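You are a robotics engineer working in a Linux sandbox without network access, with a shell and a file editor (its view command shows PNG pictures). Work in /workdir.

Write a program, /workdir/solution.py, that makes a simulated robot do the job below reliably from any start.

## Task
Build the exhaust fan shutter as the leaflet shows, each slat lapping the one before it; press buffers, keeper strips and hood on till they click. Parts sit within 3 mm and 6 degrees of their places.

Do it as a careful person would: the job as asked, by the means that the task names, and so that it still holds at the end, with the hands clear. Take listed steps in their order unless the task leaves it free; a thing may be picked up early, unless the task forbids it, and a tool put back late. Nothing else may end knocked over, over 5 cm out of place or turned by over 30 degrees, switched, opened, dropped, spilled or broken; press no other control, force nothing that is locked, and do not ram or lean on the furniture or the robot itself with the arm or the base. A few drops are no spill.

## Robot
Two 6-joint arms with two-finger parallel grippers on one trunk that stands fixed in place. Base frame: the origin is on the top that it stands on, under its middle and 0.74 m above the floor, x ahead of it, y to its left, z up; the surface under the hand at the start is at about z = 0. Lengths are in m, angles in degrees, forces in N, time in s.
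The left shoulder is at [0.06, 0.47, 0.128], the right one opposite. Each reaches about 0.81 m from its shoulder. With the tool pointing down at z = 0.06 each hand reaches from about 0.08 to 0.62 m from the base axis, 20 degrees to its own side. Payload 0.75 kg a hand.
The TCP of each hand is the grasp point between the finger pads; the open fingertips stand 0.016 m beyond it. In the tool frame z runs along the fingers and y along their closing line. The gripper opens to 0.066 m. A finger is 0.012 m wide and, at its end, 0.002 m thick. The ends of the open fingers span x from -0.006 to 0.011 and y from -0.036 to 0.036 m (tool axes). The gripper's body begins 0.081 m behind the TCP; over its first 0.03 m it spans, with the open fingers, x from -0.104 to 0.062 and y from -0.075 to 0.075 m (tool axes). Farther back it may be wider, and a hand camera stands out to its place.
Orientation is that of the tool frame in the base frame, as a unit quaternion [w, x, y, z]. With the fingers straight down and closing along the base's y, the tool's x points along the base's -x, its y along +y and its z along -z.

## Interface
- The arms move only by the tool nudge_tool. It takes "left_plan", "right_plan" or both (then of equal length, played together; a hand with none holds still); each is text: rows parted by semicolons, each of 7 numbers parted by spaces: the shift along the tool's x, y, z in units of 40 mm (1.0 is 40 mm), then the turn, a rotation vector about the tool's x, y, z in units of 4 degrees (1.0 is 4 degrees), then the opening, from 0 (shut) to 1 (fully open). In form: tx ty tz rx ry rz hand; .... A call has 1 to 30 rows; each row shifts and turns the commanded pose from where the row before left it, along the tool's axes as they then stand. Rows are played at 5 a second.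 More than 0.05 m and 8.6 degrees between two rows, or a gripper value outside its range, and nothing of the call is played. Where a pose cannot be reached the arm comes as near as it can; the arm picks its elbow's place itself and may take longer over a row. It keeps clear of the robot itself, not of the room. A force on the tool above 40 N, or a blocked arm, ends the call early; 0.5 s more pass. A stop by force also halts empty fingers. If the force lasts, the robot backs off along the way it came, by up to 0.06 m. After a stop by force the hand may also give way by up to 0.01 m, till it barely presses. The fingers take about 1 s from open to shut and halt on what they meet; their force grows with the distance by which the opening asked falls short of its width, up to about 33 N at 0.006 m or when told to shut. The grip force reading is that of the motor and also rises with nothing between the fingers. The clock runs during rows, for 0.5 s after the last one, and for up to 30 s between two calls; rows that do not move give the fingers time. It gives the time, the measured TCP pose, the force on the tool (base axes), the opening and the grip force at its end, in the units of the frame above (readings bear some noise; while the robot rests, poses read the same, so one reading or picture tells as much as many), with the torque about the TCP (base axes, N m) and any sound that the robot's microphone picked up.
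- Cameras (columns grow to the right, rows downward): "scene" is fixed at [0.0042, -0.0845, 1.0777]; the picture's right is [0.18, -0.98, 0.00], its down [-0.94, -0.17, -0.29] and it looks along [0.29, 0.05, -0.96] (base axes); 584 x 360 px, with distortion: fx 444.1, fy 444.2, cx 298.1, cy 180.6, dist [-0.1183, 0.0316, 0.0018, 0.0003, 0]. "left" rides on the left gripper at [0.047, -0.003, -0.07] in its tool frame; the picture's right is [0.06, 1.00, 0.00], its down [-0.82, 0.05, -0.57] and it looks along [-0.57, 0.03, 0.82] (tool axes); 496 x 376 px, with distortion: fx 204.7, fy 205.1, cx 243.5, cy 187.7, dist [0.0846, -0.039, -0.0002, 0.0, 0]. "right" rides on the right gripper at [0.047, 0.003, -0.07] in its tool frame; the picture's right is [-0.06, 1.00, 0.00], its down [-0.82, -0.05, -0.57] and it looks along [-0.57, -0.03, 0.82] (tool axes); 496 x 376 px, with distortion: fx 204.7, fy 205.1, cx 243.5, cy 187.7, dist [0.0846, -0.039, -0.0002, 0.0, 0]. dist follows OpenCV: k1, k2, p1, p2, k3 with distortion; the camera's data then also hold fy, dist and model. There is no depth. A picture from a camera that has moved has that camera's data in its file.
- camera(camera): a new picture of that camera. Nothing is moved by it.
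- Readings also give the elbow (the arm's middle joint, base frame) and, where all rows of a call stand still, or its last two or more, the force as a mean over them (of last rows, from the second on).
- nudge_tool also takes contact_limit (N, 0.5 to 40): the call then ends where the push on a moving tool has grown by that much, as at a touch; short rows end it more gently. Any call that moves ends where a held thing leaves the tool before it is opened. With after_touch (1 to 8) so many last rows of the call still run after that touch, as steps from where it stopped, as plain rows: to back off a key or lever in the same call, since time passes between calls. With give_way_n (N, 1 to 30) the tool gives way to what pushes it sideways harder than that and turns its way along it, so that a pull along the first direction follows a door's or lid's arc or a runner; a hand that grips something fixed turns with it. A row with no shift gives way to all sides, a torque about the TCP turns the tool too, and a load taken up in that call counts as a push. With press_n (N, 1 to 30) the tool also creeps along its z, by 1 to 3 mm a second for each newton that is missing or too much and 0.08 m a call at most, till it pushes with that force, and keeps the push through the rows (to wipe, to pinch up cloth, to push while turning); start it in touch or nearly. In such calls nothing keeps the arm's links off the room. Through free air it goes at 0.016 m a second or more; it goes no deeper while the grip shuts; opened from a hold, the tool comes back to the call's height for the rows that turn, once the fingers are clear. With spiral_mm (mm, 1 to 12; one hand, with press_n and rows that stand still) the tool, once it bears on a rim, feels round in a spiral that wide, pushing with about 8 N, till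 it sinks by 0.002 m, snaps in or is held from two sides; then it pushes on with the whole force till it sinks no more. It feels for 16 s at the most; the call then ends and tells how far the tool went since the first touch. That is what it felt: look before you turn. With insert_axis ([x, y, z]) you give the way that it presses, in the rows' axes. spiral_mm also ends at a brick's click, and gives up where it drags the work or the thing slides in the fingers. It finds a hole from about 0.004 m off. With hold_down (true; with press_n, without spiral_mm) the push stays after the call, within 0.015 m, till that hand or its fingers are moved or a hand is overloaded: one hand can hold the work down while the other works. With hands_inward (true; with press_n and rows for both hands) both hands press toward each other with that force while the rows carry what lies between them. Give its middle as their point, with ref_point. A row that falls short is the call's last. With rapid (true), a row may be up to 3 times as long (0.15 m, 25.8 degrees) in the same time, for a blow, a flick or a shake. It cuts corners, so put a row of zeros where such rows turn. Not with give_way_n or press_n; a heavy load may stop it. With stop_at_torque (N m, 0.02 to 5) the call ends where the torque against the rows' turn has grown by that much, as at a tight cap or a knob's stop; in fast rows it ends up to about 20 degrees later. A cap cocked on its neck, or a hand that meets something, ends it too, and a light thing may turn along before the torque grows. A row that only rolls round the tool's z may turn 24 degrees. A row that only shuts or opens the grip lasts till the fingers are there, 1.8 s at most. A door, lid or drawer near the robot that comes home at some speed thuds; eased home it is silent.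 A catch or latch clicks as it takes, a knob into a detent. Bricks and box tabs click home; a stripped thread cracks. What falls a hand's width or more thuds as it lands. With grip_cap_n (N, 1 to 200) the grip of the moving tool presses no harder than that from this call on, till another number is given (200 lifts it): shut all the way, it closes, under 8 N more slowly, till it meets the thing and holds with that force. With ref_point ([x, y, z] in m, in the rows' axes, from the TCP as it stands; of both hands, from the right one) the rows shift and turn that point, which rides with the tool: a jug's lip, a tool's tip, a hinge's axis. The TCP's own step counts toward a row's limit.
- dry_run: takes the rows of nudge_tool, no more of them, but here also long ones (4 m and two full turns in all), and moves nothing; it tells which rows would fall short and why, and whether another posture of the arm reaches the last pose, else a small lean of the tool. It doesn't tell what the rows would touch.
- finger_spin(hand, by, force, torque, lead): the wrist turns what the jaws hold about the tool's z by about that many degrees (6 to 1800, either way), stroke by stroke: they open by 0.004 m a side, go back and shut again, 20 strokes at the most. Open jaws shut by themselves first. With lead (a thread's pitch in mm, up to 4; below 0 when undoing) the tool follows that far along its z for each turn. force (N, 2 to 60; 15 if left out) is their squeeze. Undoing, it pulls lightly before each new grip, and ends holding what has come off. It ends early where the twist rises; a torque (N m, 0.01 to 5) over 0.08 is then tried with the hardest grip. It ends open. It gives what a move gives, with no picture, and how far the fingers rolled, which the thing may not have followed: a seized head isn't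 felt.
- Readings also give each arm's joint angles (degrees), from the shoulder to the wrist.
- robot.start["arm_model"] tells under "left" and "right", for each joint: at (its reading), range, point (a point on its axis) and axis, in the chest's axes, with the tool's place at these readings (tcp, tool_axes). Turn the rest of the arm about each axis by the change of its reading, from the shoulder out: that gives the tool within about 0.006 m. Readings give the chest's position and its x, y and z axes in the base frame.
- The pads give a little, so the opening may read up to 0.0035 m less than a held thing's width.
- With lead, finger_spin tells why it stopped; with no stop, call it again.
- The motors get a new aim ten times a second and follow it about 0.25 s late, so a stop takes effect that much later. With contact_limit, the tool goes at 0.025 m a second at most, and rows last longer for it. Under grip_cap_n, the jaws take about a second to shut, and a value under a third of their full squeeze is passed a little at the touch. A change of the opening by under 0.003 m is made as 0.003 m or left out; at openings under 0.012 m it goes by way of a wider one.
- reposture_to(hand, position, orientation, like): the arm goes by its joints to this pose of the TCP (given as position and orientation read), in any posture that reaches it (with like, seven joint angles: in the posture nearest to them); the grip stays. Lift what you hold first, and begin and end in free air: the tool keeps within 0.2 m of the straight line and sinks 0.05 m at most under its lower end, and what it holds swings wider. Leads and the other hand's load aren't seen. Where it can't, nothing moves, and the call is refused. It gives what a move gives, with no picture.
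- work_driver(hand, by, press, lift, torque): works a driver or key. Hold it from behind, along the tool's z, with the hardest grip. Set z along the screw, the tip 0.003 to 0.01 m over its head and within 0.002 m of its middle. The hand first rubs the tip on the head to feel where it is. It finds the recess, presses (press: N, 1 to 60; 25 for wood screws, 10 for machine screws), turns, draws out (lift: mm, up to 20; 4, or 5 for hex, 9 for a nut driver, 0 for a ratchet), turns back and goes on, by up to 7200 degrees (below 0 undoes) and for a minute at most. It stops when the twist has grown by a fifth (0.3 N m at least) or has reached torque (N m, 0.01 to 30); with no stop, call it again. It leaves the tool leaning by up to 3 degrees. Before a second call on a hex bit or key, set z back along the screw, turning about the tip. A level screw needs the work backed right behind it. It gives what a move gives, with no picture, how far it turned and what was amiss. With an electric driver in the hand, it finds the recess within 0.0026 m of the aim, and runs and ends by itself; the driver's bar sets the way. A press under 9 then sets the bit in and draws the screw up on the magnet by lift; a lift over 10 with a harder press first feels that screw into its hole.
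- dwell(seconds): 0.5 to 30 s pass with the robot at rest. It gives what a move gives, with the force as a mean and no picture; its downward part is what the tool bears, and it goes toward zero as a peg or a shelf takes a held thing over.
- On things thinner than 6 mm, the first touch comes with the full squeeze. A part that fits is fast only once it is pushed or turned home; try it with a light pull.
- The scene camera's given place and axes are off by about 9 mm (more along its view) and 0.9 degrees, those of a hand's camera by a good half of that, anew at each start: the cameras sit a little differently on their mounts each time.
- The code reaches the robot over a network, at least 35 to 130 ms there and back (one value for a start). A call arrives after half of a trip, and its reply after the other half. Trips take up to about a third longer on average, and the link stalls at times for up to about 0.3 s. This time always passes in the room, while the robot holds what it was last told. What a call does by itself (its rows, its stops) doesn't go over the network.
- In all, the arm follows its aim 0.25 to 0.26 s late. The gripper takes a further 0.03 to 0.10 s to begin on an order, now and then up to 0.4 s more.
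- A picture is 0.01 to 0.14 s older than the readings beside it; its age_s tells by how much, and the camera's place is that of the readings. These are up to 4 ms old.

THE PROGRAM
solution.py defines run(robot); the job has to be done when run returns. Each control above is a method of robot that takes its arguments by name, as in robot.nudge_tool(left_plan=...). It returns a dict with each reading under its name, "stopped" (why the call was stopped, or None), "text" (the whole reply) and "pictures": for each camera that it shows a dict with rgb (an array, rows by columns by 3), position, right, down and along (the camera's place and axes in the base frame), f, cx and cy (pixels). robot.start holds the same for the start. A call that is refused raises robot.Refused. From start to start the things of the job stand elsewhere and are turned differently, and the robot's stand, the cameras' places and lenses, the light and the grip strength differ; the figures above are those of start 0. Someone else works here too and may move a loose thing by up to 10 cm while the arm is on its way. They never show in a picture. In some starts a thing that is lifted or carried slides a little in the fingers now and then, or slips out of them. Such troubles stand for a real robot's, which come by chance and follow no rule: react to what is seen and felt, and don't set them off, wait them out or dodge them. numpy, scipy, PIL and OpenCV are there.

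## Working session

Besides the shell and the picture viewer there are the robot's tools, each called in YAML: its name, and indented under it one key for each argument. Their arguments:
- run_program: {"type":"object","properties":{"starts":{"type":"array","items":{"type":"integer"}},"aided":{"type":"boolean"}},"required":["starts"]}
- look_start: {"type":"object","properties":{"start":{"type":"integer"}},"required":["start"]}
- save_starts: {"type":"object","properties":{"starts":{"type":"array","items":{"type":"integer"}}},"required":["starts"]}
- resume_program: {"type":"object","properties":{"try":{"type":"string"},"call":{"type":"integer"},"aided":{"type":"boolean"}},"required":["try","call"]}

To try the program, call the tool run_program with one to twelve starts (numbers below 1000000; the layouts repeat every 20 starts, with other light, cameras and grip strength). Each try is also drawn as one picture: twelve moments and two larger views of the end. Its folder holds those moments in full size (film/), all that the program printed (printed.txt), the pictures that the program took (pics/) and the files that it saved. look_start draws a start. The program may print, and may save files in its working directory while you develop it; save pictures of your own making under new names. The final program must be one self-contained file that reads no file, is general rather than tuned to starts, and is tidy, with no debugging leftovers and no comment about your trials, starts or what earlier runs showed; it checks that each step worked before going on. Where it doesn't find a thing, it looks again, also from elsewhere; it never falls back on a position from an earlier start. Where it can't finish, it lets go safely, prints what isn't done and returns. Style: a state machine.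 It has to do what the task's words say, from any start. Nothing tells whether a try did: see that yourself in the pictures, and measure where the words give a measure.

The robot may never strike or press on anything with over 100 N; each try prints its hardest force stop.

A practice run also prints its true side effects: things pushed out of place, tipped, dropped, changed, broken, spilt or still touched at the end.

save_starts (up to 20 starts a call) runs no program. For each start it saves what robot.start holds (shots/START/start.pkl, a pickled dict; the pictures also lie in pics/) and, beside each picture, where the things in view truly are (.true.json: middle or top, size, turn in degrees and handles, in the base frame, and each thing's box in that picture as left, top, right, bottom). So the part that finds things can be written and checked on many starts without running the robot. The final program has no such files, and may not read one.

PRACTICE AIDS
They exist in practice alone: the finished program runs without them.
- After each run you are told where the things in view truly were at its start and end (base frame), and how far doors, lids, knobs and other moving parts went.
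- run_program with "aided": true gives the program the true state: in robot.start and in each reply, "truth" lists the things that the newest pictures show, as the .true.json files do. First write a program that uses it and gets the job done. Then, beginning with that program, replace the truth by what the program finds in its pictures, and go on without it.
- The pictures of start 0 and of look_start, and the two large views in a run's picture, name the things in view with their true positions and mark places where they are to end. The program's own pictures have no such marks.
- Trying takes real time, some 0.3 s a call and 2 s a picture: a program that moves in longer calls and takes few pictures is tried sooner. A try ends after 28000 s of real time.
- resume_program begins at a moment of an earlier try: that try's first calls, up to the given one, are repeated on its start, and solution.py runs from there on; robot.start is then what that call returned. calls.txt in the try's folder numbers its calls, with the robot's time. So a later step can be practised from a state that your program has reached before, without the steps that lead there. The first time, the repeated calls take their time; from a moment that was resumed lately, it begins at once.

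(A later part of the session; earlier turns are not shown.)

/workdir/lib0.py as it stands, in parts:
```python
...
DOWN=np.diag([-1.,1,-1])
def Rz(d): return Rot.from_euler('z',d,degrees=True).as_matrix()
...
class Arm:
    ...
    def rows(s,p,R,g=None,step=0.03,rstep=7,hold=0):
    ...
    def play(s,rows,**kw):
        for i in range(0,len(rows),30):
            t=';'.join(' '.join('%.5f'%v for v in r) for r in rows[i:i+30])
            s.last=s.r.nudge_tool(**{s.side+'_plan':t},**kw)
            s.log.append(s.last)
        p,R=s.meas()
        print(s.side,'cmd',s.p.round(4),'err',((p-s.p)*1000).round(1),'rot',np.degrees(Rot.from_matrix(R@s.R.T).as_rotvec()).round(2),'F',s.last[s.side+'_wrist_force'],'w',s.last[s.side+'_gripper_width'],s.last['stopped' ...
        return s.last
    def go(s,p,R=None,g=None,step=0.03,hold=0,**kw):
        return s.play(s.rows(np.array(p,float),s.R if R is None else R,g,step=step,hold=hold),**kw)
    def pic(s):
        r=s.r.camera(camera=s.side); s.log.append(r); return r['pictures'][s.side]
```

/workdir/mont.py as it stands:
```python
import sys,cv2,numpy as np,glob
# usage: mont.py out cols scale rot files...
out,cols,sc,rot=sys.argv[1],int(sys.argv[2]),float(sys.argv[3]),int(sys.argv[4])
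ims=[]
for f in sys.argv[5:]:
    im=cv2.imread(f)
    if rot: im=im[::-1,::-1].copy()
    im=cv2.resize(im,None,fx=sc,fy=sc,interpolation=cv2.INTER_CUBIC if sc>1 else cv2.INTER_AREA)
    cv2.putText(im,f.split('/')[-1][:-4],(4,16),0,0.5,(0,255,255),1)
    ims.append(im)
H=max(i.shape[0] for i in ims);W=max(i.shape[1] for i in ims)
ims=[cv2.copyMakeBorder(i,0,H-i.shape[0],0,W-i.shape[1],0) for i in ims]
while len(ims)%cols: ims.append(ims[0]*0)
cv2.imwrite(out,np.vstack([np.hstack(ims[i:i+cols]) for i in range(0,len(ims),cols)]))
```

View /workdir/v/m.png

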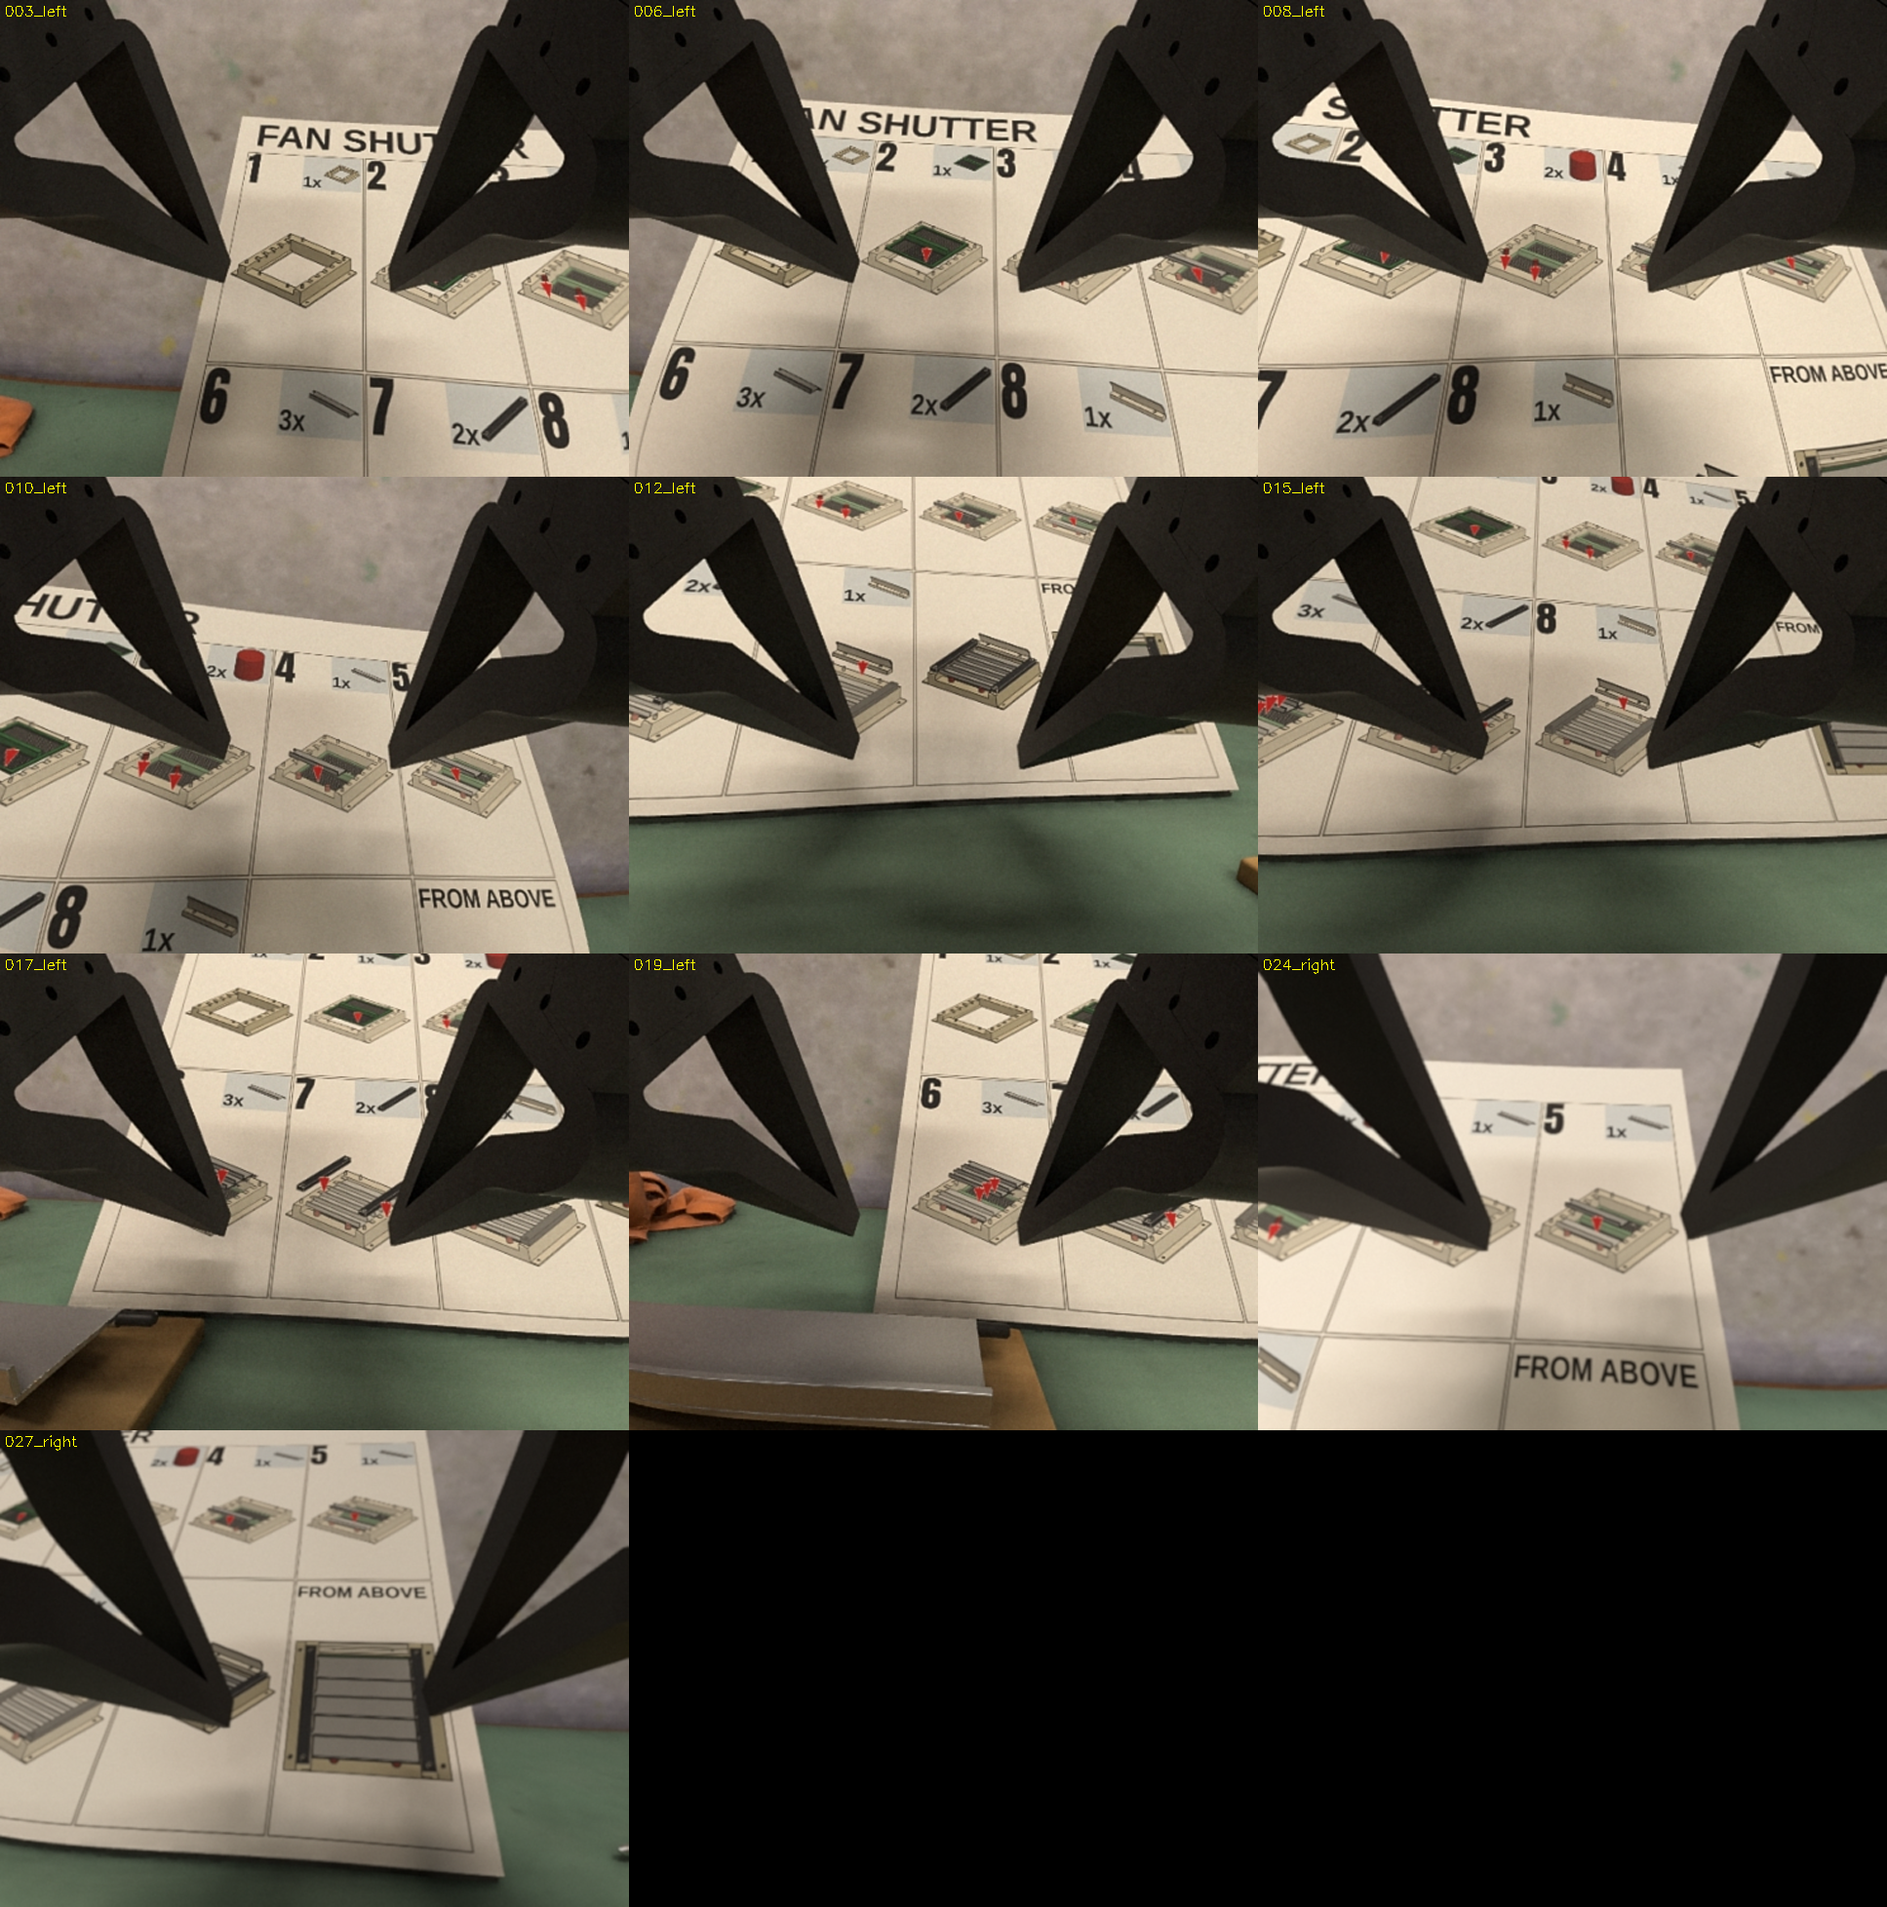

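View /workdir/v/m2.png

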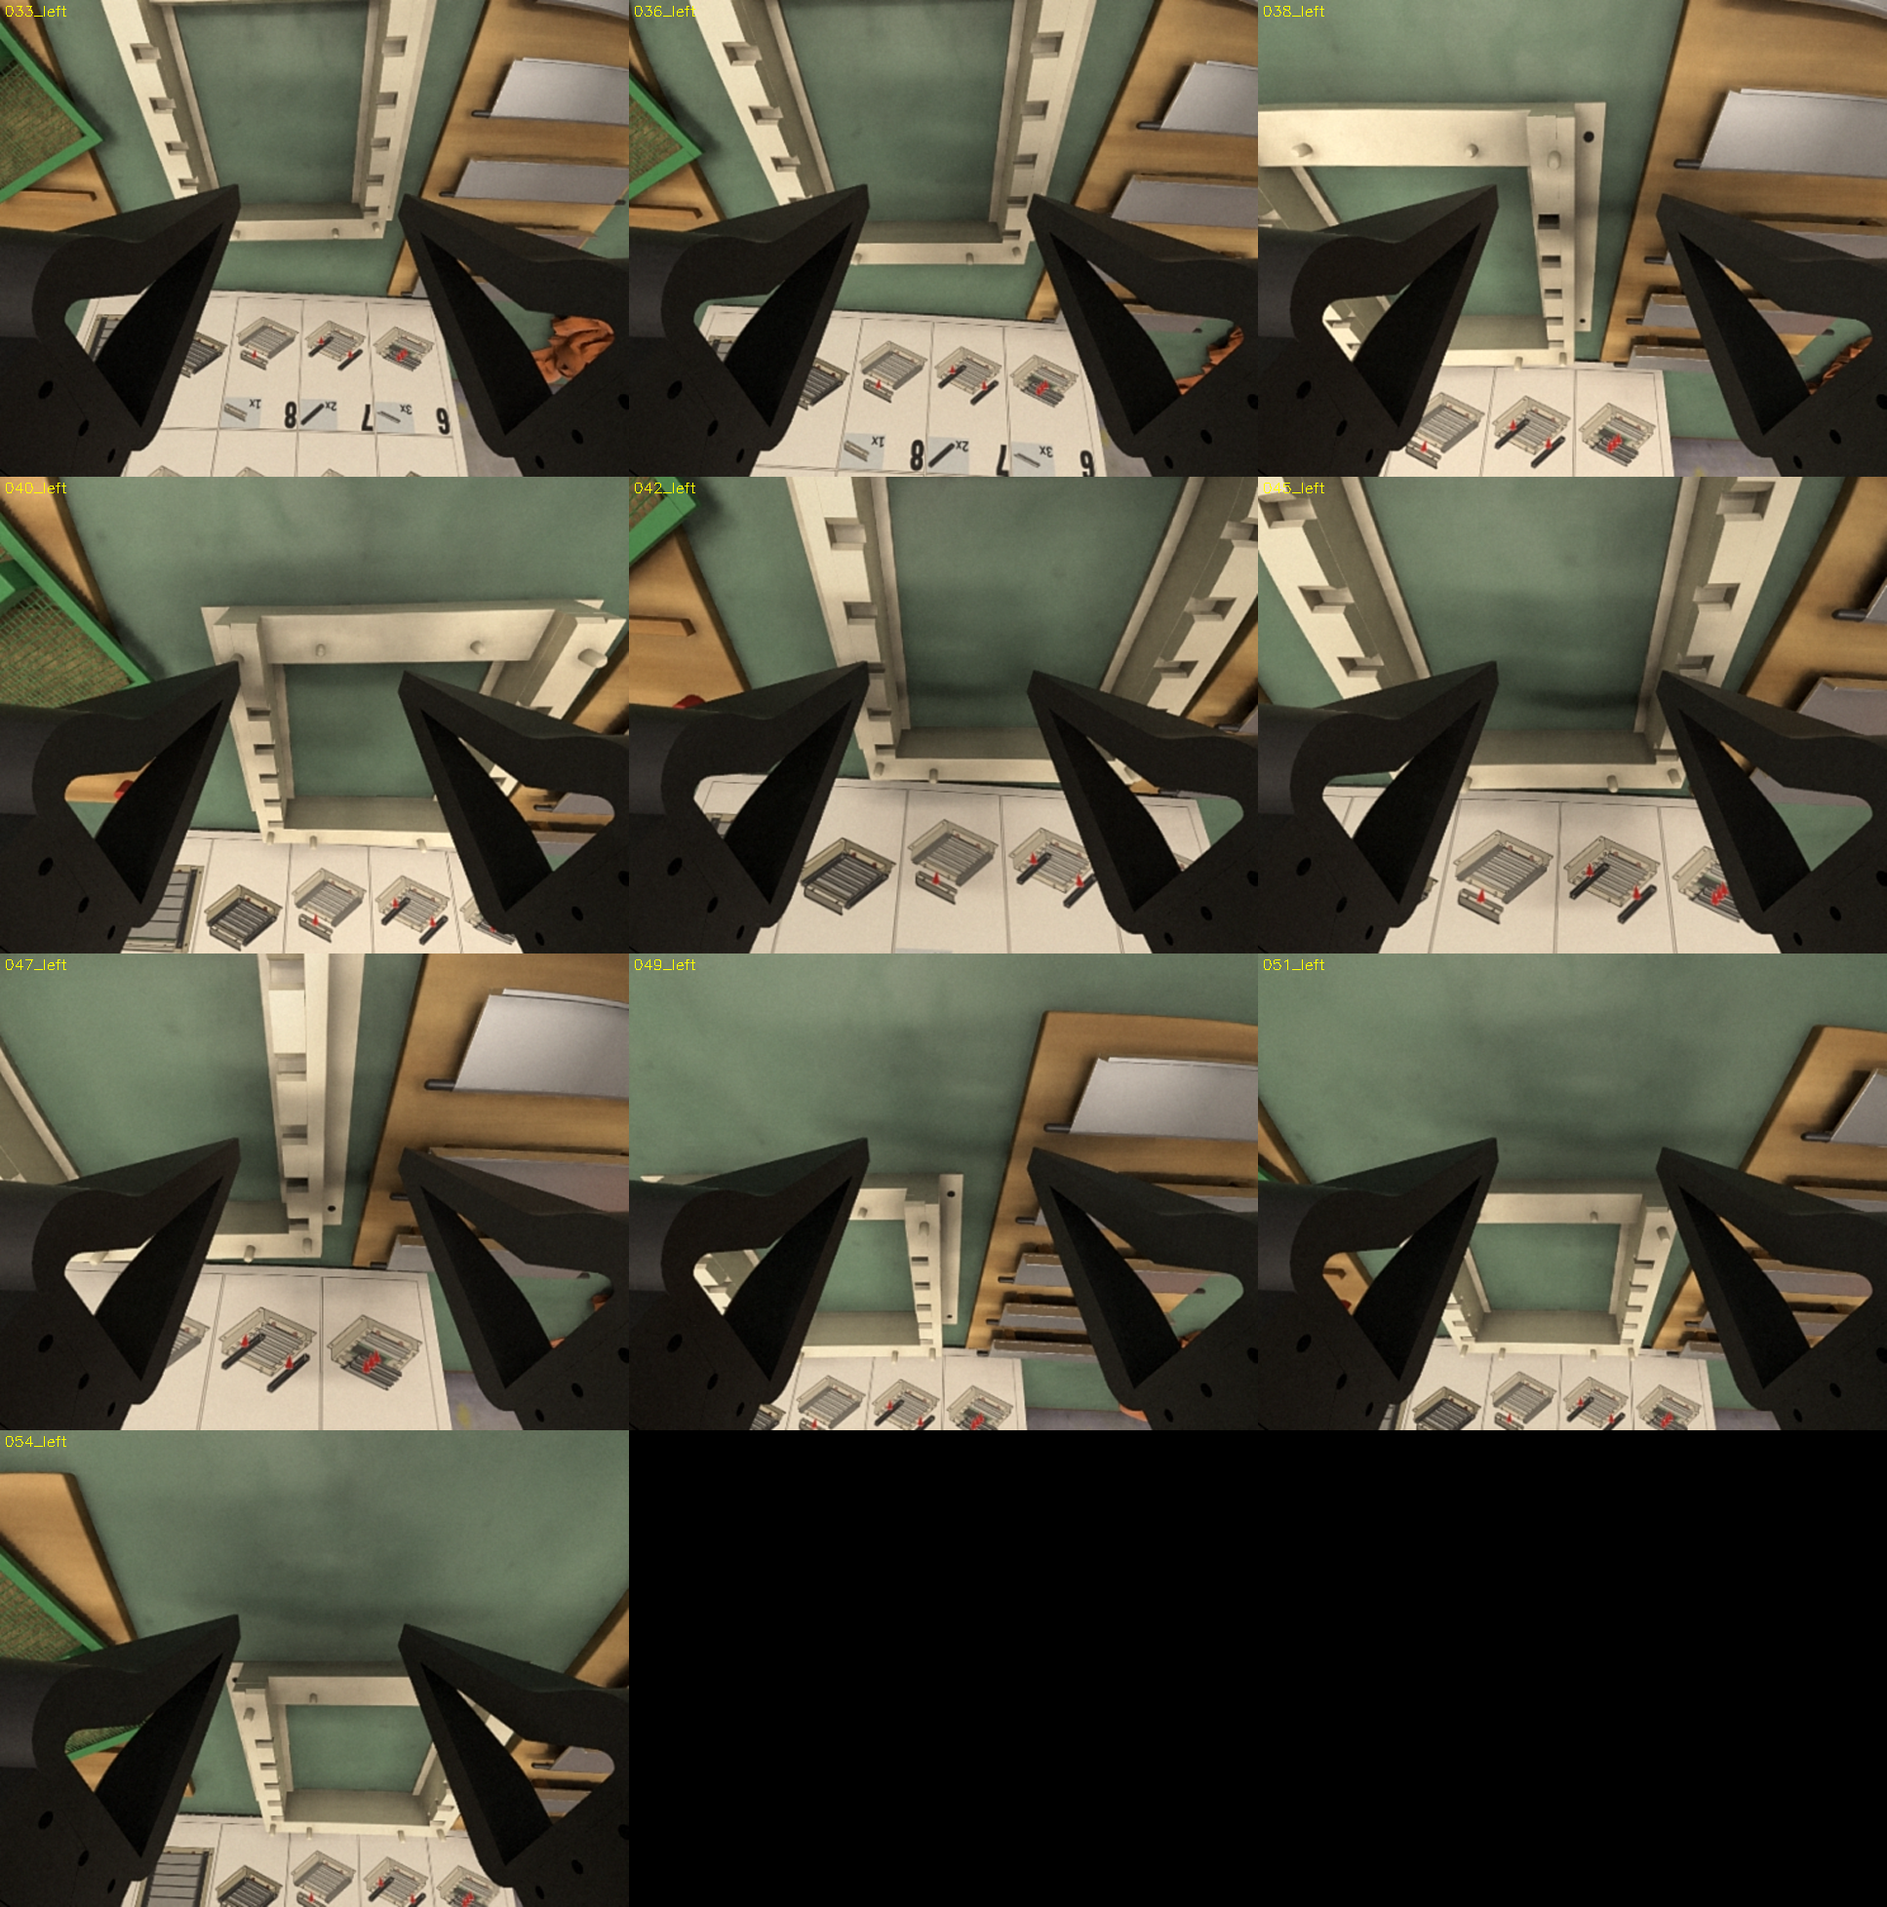

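```bash
cd /workdir; cat > crop.py <<'E'
import sys,cv2,numpy as np
# usage: crop.py out cols scale  file:x0,y0,x1,y1[,rot] ...
out,cols,sc=sys.argv[1],int(sys.argv[2]),float(sys.argv[3])
ims=[]
for a in sys.argv[4:]:
    f,b=a.split(':'); b=[int(v) for v in b.split(',')]
    im=cv2.imread(f)[b[1]:b[3],b[0]:b[2]]
    im=cv2.resize(im,None,fx=sc,fy=sc,interpolation=cv2.INTER_CUBIC)
    if len(b)>4: im=im[::-1,::-1].copy()
    ims.append(im)
H=max(i.shape[0] for i in ims);W=max(i.shape[1] for i in ims)
ims=[cv2.copyMakeBorder(i,0,H-i.shape[0],0,W-i.shape[1],0) for i in ims]
while len(ims)%cols: ims.append(ims[0]*0)
cv2.imwrite(out,np.vstack([np.hstack(ims[i:i+cols]) for i in range(0,len(ims),cols)]))
E
P=runs/004_start0/pics; python3 crop.py v/m.png 3 4 $P/003_left.png:200,125,325,205,1 $P/006_left.png:200,135,325,215,1 $P/008_left.png:200,130,325,210,1 $P/010_left.png:175,100,300,180,1 $P/015_left.png:170,135,295,225,1 $P/012_left.png:165,180,290,260,1 $P/027_right.png:125,90,285,230,1 $P/008_left.png:215,20,290,90,1 $P/006_left.png:60,20,260,100,1
python3 mont.py v/m3.png 3 1.0 0 $P/{056,058,061,063,065,071}_left.png
```

```text
(no output)
```

View /workdir/v/m.png

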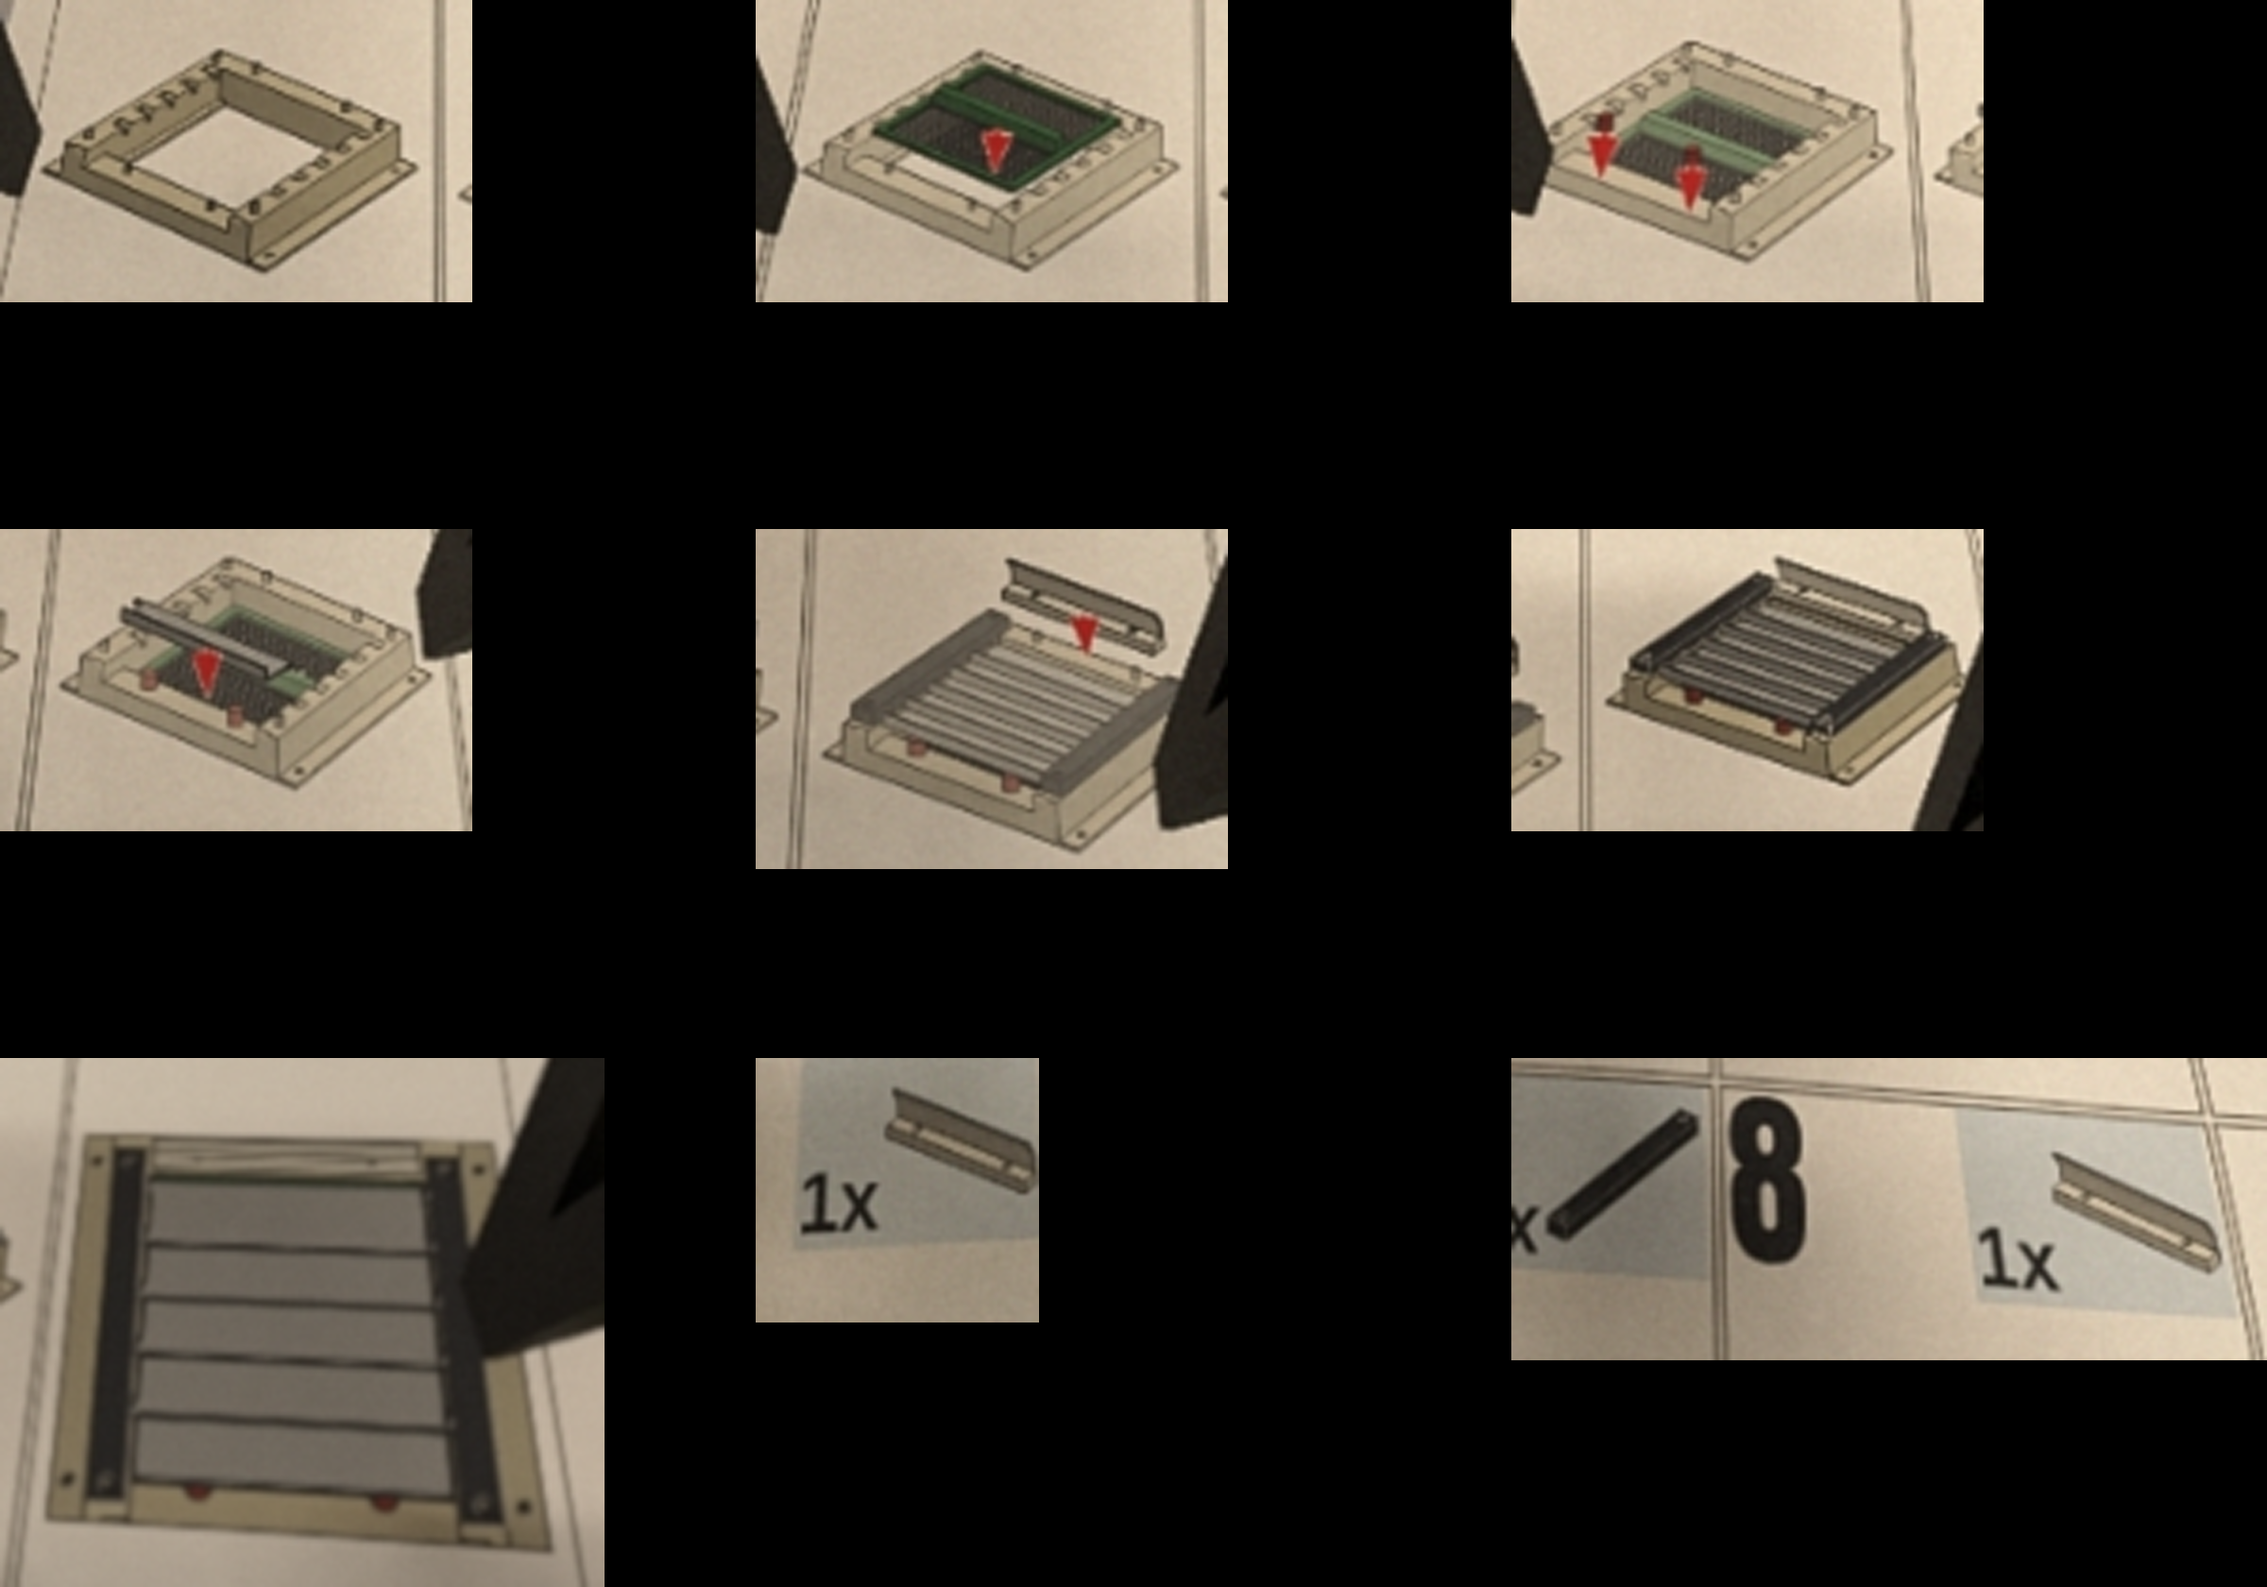

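View /workdir/v/m3.png

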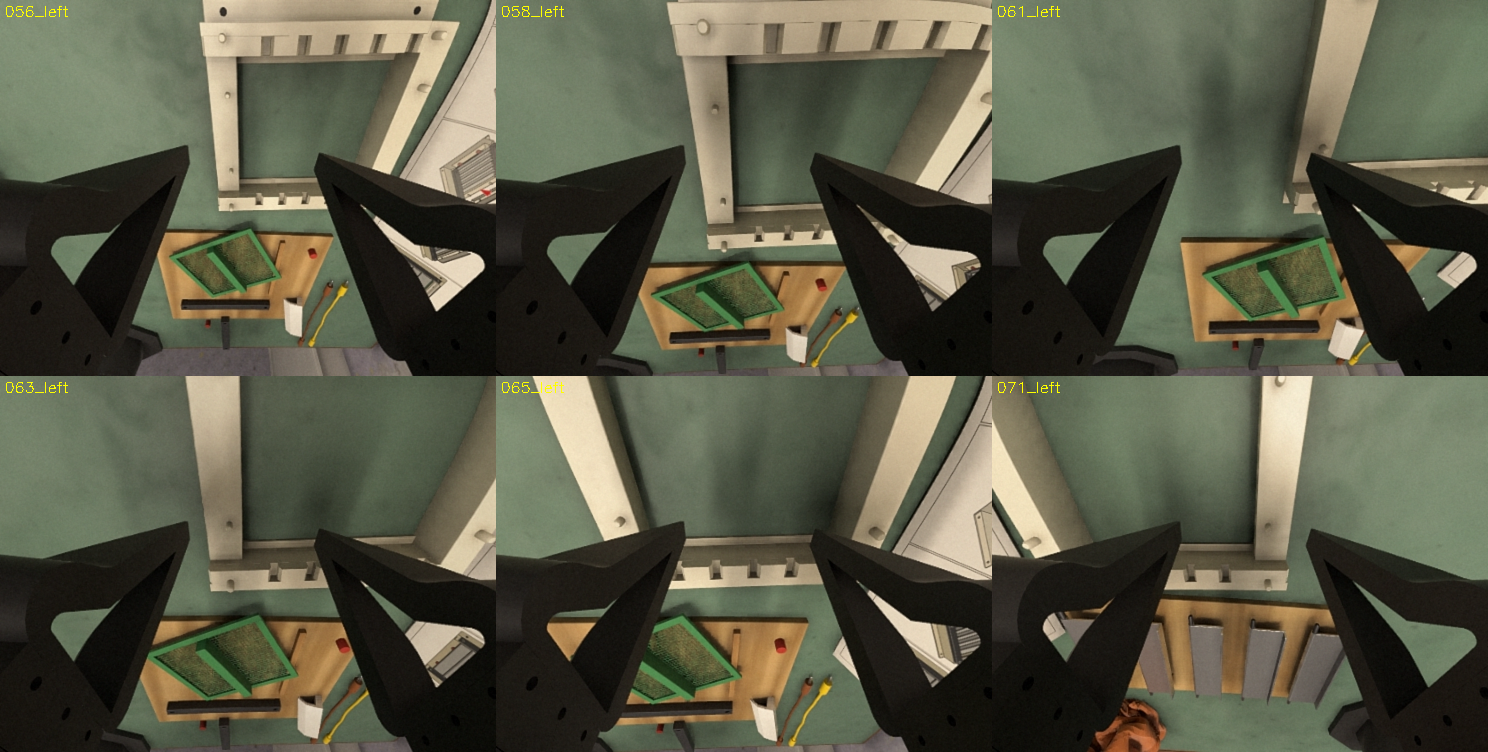

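```bash
cd /workdir; cat >> lib0.py <<'E'
L1=np.hypot(0.3,0.06); L2=0.3; L3=0.1997
def ik(side,p,R):
    s=np.array([0.06,0.47 if side=='left' else -0.47,0.128])
    w=np.asarray(p)-R[:,2]*L3-s
    head=np.arctan2(w[1],w[0]); r=np.hypot(w[0],w[1]); d=np.hypot(r,w[2])
    if d>L1+L2-0.012: return None
    el=np.arctan2(w[2],r)-np.arccos((L2**2+d*d-L1**2)/(2*L2*d))
    f=np.array([np.cos(head)*np.cos(el),np.sin(head)*np.cos(el),np.sin(el)])
    pitch=np.degrees(np.arccos(np.clip(f@R[:,2],-1,1)))
    if pitch>122: return None
    return head,pitch
def truth(r,name): return [t for t in r['truth'] if t['name']==name]
E
cat > solution.py <<'E'
import sys; sys.path.insert(0,'/workdir')
exec(open('/workdir/lib0.py').read())
def run(robot):
    log=[robot.start]
    L=Arm(robot,'left',log); R=Arm(robot,'right',log)
    S=robot.start
    for A in (L,R): A.yaw=0
    def goy(A,p,yaw):
        p=np.array(p,float)
        if ik(A.side,p,Rz(yaw)@DOWN) is None: print('skip',p); return False
        n=int(abs(yaw-A.yaw)//100)+1; rows=[]; p0=A.p.copy()
        for i in range(1,n+1): rows+=A.rows(p0+(p-p0)*i/n,Rz(A.yaw+(yaw-A.yaw)*i/n)@DOWN,rstep=8.3)
        A.play(rows); A.yaw=yaw; return True
    def views(A,c,yaws,z,offs):
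        for yaw in yaws:
            for (fx,fy) in offs:
                if goy(A,np.array([c[0],c[1],z])+Rz(yaw)@[fx,fy,0],yaw): A.pic()
    goy(R,[0.3,-0.3,0.15],0)
    c=truth(S,'shutter frame')[0]['centre']
    goy(L,[c[0],c[1],0.15],0)
    views(L,c,(0,-90,-180),0.14,[(0.0,0),(-0.06,0)])
    views(L,c,(-135,-45,45,90),0.13,[(-0.04,0)])
    goy(L,[0.3,0.3,0.15],0)
    c=sorted(t['centre'] for t in truth(S,'shutter slat'))[1]
    views(L,c,(90,0,-90,-180),0.065,[(0.03,0),(-0.04,0.07),(-0.11,0.0)])
    goy(L,[0.3,0.3,0.15],0)
    for g in (0.75,0.5,0.25,0.0,1):
        L.go(L.p,g=g,hold=5); L.pic()
    c=truth(S,'insect screen')[0]['centre']
    views(R,c,(-90,0,90),0.09,[(0.02,0),(-0.09,0.0)])
    c=truth(S,'rain hood')[0]['centre']
    views(R,c,(170,90,45,0,-90),0.085,[(0.02,0),(-0.06,0.0),(-0.12,0.0)])
    c=truth(S,'keeper strip')[1]['centre']
    views(R,c,(-90,0,90),0.06,[(0.02,0),(-0.1,0.0)])
    c=truth(S,'rubber buffer')[0]['centre']
    views(R,c,(90,0),0.055,[(0.03,0),(-0.03,0.0)])
    goy(R,[0.3,-0.3,0.15],0)
    for g in (0.75,0.5,0.25,0.0,1):
        R.go(R.p,g=g,hold=5); R.pic()
    pickle.dump(log,open('log.pkl','wb'))
E
```

```text
(no output)
```

run_program:
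  starts: [7]
  aided: true

```text
start 7: the program ran to its end; ended at 135 s after 127 calls; force stops 0; side effects: none; picture: runs/005_start7/film.png
truly, at the start (base frame, m): shutter frame middle [0.285, 0.072, 0.022], turned -101.0 degrees; shutter slat middle [0.198, 0.308, 0.024], turned -92.0 degrees; shutter slat middle [0.262, 0.306, 0.024], turned -92.0 degrees; shutter slat middle [0.326, 0.305, 0.024], turned -92.0 degrees; shutter slat middle [0.39, 0.303, 0.024], turned -92.0 degrees; shutter slat middle [0.454, 0.301, 0.024], turned -92.0 degrees; insect screen middle [0.365, -0.155, 0.024], turned -90.0 degrees; rubber buffer middle [0.263, -0.091, 0.015], turned -37.0 degrees; keeper strip middle [0.263, -0.416, 0.006], turned -58.0 degrees; keeper strip middle [0.254, -0.315, 0.015], turned -84.0 degrees; rain hood middle [0.475, -0.175, 0.027], turned -90.0 degrees; trim board middle [0.35, -0.205, 0.008], turned -90.0 degrees; brown plug middle [0.525, -0.218, 0.006], turned 0.0 degrees; slat board middle [0.326, 0.305, 0.011], turned -92.0 degrees; yellow plug middle [0.554, -0.218, 0.006], turned 0.0 degrees; brown lead middle [0.525, -0.345, 0.003]
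truly, at the end (base frame, m): shutter frame middle [0.285, 0.072, 0.022], turned -101.0 degrees; shutter slat middle [0.198, 0.308, 0.024], turned -92.0 degrees; shutter slat middle [0.262, 0.306, 0.024], turned -92.0 degrees; shutter slat middle [0.326, 0.305, 0.024], turned -92.0 degrees; shutter slat middle [0.39, 0.303, 0.024], turned -92.0 degrees; shutter slat middle [0.454, 0.301, 0.024], turned -92.0 degrees; insect screen middle [0.365, -0.155, 0.024], turned -90.0 degrees; rubber buffer middle [0.263, -0.091, 0.015], turned -37.0 degrees; keeper strip middle [0.263, -0.416, 0.006], turned -58.0 degrees; keeper strip middle [0.254, -0.315, 0.015], turned -84.0 degrees; rain hood middle [0.475, -0.175, 0.027], turned -90.0 degrees; slat board middle [0.326, 0.305, 0.011], turned -92.0 degrees; trim board middle [0.35, -0.205, 0.008], turned -90.0 degrees; brown lead middle [0.525, -0.345, 0.003]; brown plug middle [0.525, -0.218, 0.006], turned 0.0 degrees; yellow lead middle [0.555, -0.345, 0.003]
 0.066 None []
right cmd [ 0.3901 -0.2599  0.085 ] err [ 1.6  3.1 -4.2] rot [-0.33  0.49 -0.08] F [3.2, 0.6, -1.2] w 0.066 None []
right cmd [ 0.495 -0.175  0.085] err [-0.5 -4.5  0.7] rot [0.11 0.   0.11] F [-3.0, -2.7, -0.2] w 0.066 None []
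right cmd [ 0.415 -0.175  0.085] err [ 0.5 -0.7 -6.8] rot [-0.57  0.8   0.23] F [3.0, 2.3, -0.8] w 0.066 None []
right cmd [ 0.355 -0.175  0.085] err [ 1.4  1.  -5.6] rot [-0.46  0.57  0.23] F [1.7, 3.2, -0.5] w 0.066 None []
right cmd [ 0.475 -0.195  0.085] err [-1.3  0.7  1.6] rot [ 0.24 -0.08  0.32] F [-2.6, -2.1, -1.8] w 0.066 None []
right cmd [ 0.475 -0.115  0.085] err [0.3 0.9 0.8] rot [0.16 0.   0.32] F [-3.4, -2.2, -0.5] w 0.066 None []
skip [ 0.475 -0.055  0.085]
right cmd [ 0.254 -0.335  0.06 ] err [2.9 2.4 0.3] rot [ 0.24 -0.08  0.16] F [1.7, 1.7, 0.0] w 0.066 None []
right cmd [ 0.254 -0.215  0.06 ] err [-0.1 -3.2  0. ] rot [ 0.24 -0.41 -0.  ] F [-1.1, -2.1, -0.8] w 0.066 None []
right cmd [ 0.274 -0.315  0.06 ] err [ 1.2  2.  -0.3] rot [-0.11  0.   -0.11] F [2.8, 0.3, 0.4] w 0.066 None []
right cmd [ 0.154 -0.315  0.06 ] err [3.1 1.7 0.9] rot [ 0.34 -0.57 -0.34] F [0.4, 1.9, -0.6] w 0.066 None []
right cmd [ 0.254 -0.295  0.06 ] err [-2.  -1.8 -0.4] rot [ 0.08 -0.24 -0.16] F [-1.3, -0.6, 0.6] w 0.066 None []
right cmd [ 0.254 -0.415  0.06 ] err [3.1 2.3 0.4] rot [ 0.65 -0.49 -0.16] F [1.6, 0.4, -0.8] w 0.066 None []
right cmd [ 0.263 -0.061  0.055] err [ 3.5 -2.9  0.3] rot [-0.08 -0.24  0.  ] F [-1.1, -2.4, 0.3] w 0.066 None []
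right cmd [ 0.263 -0.121  0.055] err [ 2.6  1.  -6. ] rot [-0.89  0.24 -0.16] F [1.6, 2.1, -0.6] w 0.066 None []
right cmd [ 0.293 -0.091  0.055] err [ 0.1 -2.4  1. ] rot [-0.11 -0.46  0.34] F [-1.1, -2.0, 0.1] w 0.066 None []
right cmd [ 0.233 -0.091  0.055] err [ 2.4 -0.2 -5.8] rot [-1.03  0.    0.11] F [1.2, 3.4, -1.0] w 0.066 None []
right cmd [ 0.3  -0.3   0.15] err [ 2.7  5.  -0.9] rot [ 0.11 -0.23  0.  ] F [2.9, 1.4, 0.0] w 0.066 None []
right cmd [ 0.3  -0.3   0.15] err [ 2.   4.1 -1. ] rot [ 0.11 -0.23  0.23] F [1.2, 1.1, 0.2] w 0.05 None []
right cmd [ 0.3  -0.3   0.15] err [ 1.8  4.  -1.1] rot [ 0.11 -0.23  0.23] F [0.6, 0.8, -0.7] w 0.033 None []
right cmd [ 0.3  -0.3   0.15] err [ 1.7  3.8 -1.1] rot [ 0.11 -0.23  0.11] F [1.8, 0.9, -0.6] w 0.016 None []
right cmd [ 0.3  -0.3   0.15] err [ 1.6  3.7 -1.1] rot [ 0.11 -0.23  0.  ] F [0.1, -0.5, -0.6] w 0.0 None []
right cmd [ 0.3  -0.3   0.15] err [ 1.5  3.6 -1. ] rot [ 0.11 -0.23  0.  ] F [2.0, 0.2, 0.2] w 0.066 None []
```

```bash
cd /workdir; grep -n skip runs/005_start7/printed.txt; ls runs/005_start7/pics/*.png | xargs -n1 basename | tr '\n' ' '
```

```text
40:skip [ 0.59317693 -0.19583778  0.085     ]
52:skip [ 0.475 -0.055  0.085]
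000_left.png 000_right.png 000_scene.png 004_left.png 006_left.png 009_left.png 011_left.png 014_left.png 016_left.png 018_left.png 021_left.png 023_left.png 025_left.png 029_left.png 031_left.png 034_left.png 036_left.png 038_left.png 041_left.png 043_left.png 045_left.png 048_left.png 050_left.png 052_left.png 055_left.png 059_left.png 061_left.png 064_left.png 066_left.png 068_left.png 071_right.png 073_right.png 075_right.png 078_right.png 080_right.png 082_right.png 085_right.png 087_right.png 089_right.png 092_right.png 094_right.png 096_right.png 098_right.png 101_right.png 103_right.png 105_right.png 107_right.png 110_right.png 112_right.png 114_right.png 117_right.png 119_right.png 121_right.png 124_right.png 126_right.png 128_right.png 131_right.png 133_right.png 135_right.png 139_right.png 141_right.png 143_right.png 146_right.png 148_right.png 
```

```bash
cd /workdir; P=runs/005_start7/pics; python3 crop.py v/m.png 3 1.25 $P/{029,031,034,036,038,041,043,045,048,050,052,055}_left.png:0,0,496,300;  python3 crop.py v/m2.png 3 1.25 $P/{085,087,089,092,094,096,098,101,103,105,107,110,112,114}_right.png:0,0,496,300
```

```text
(no output)
```

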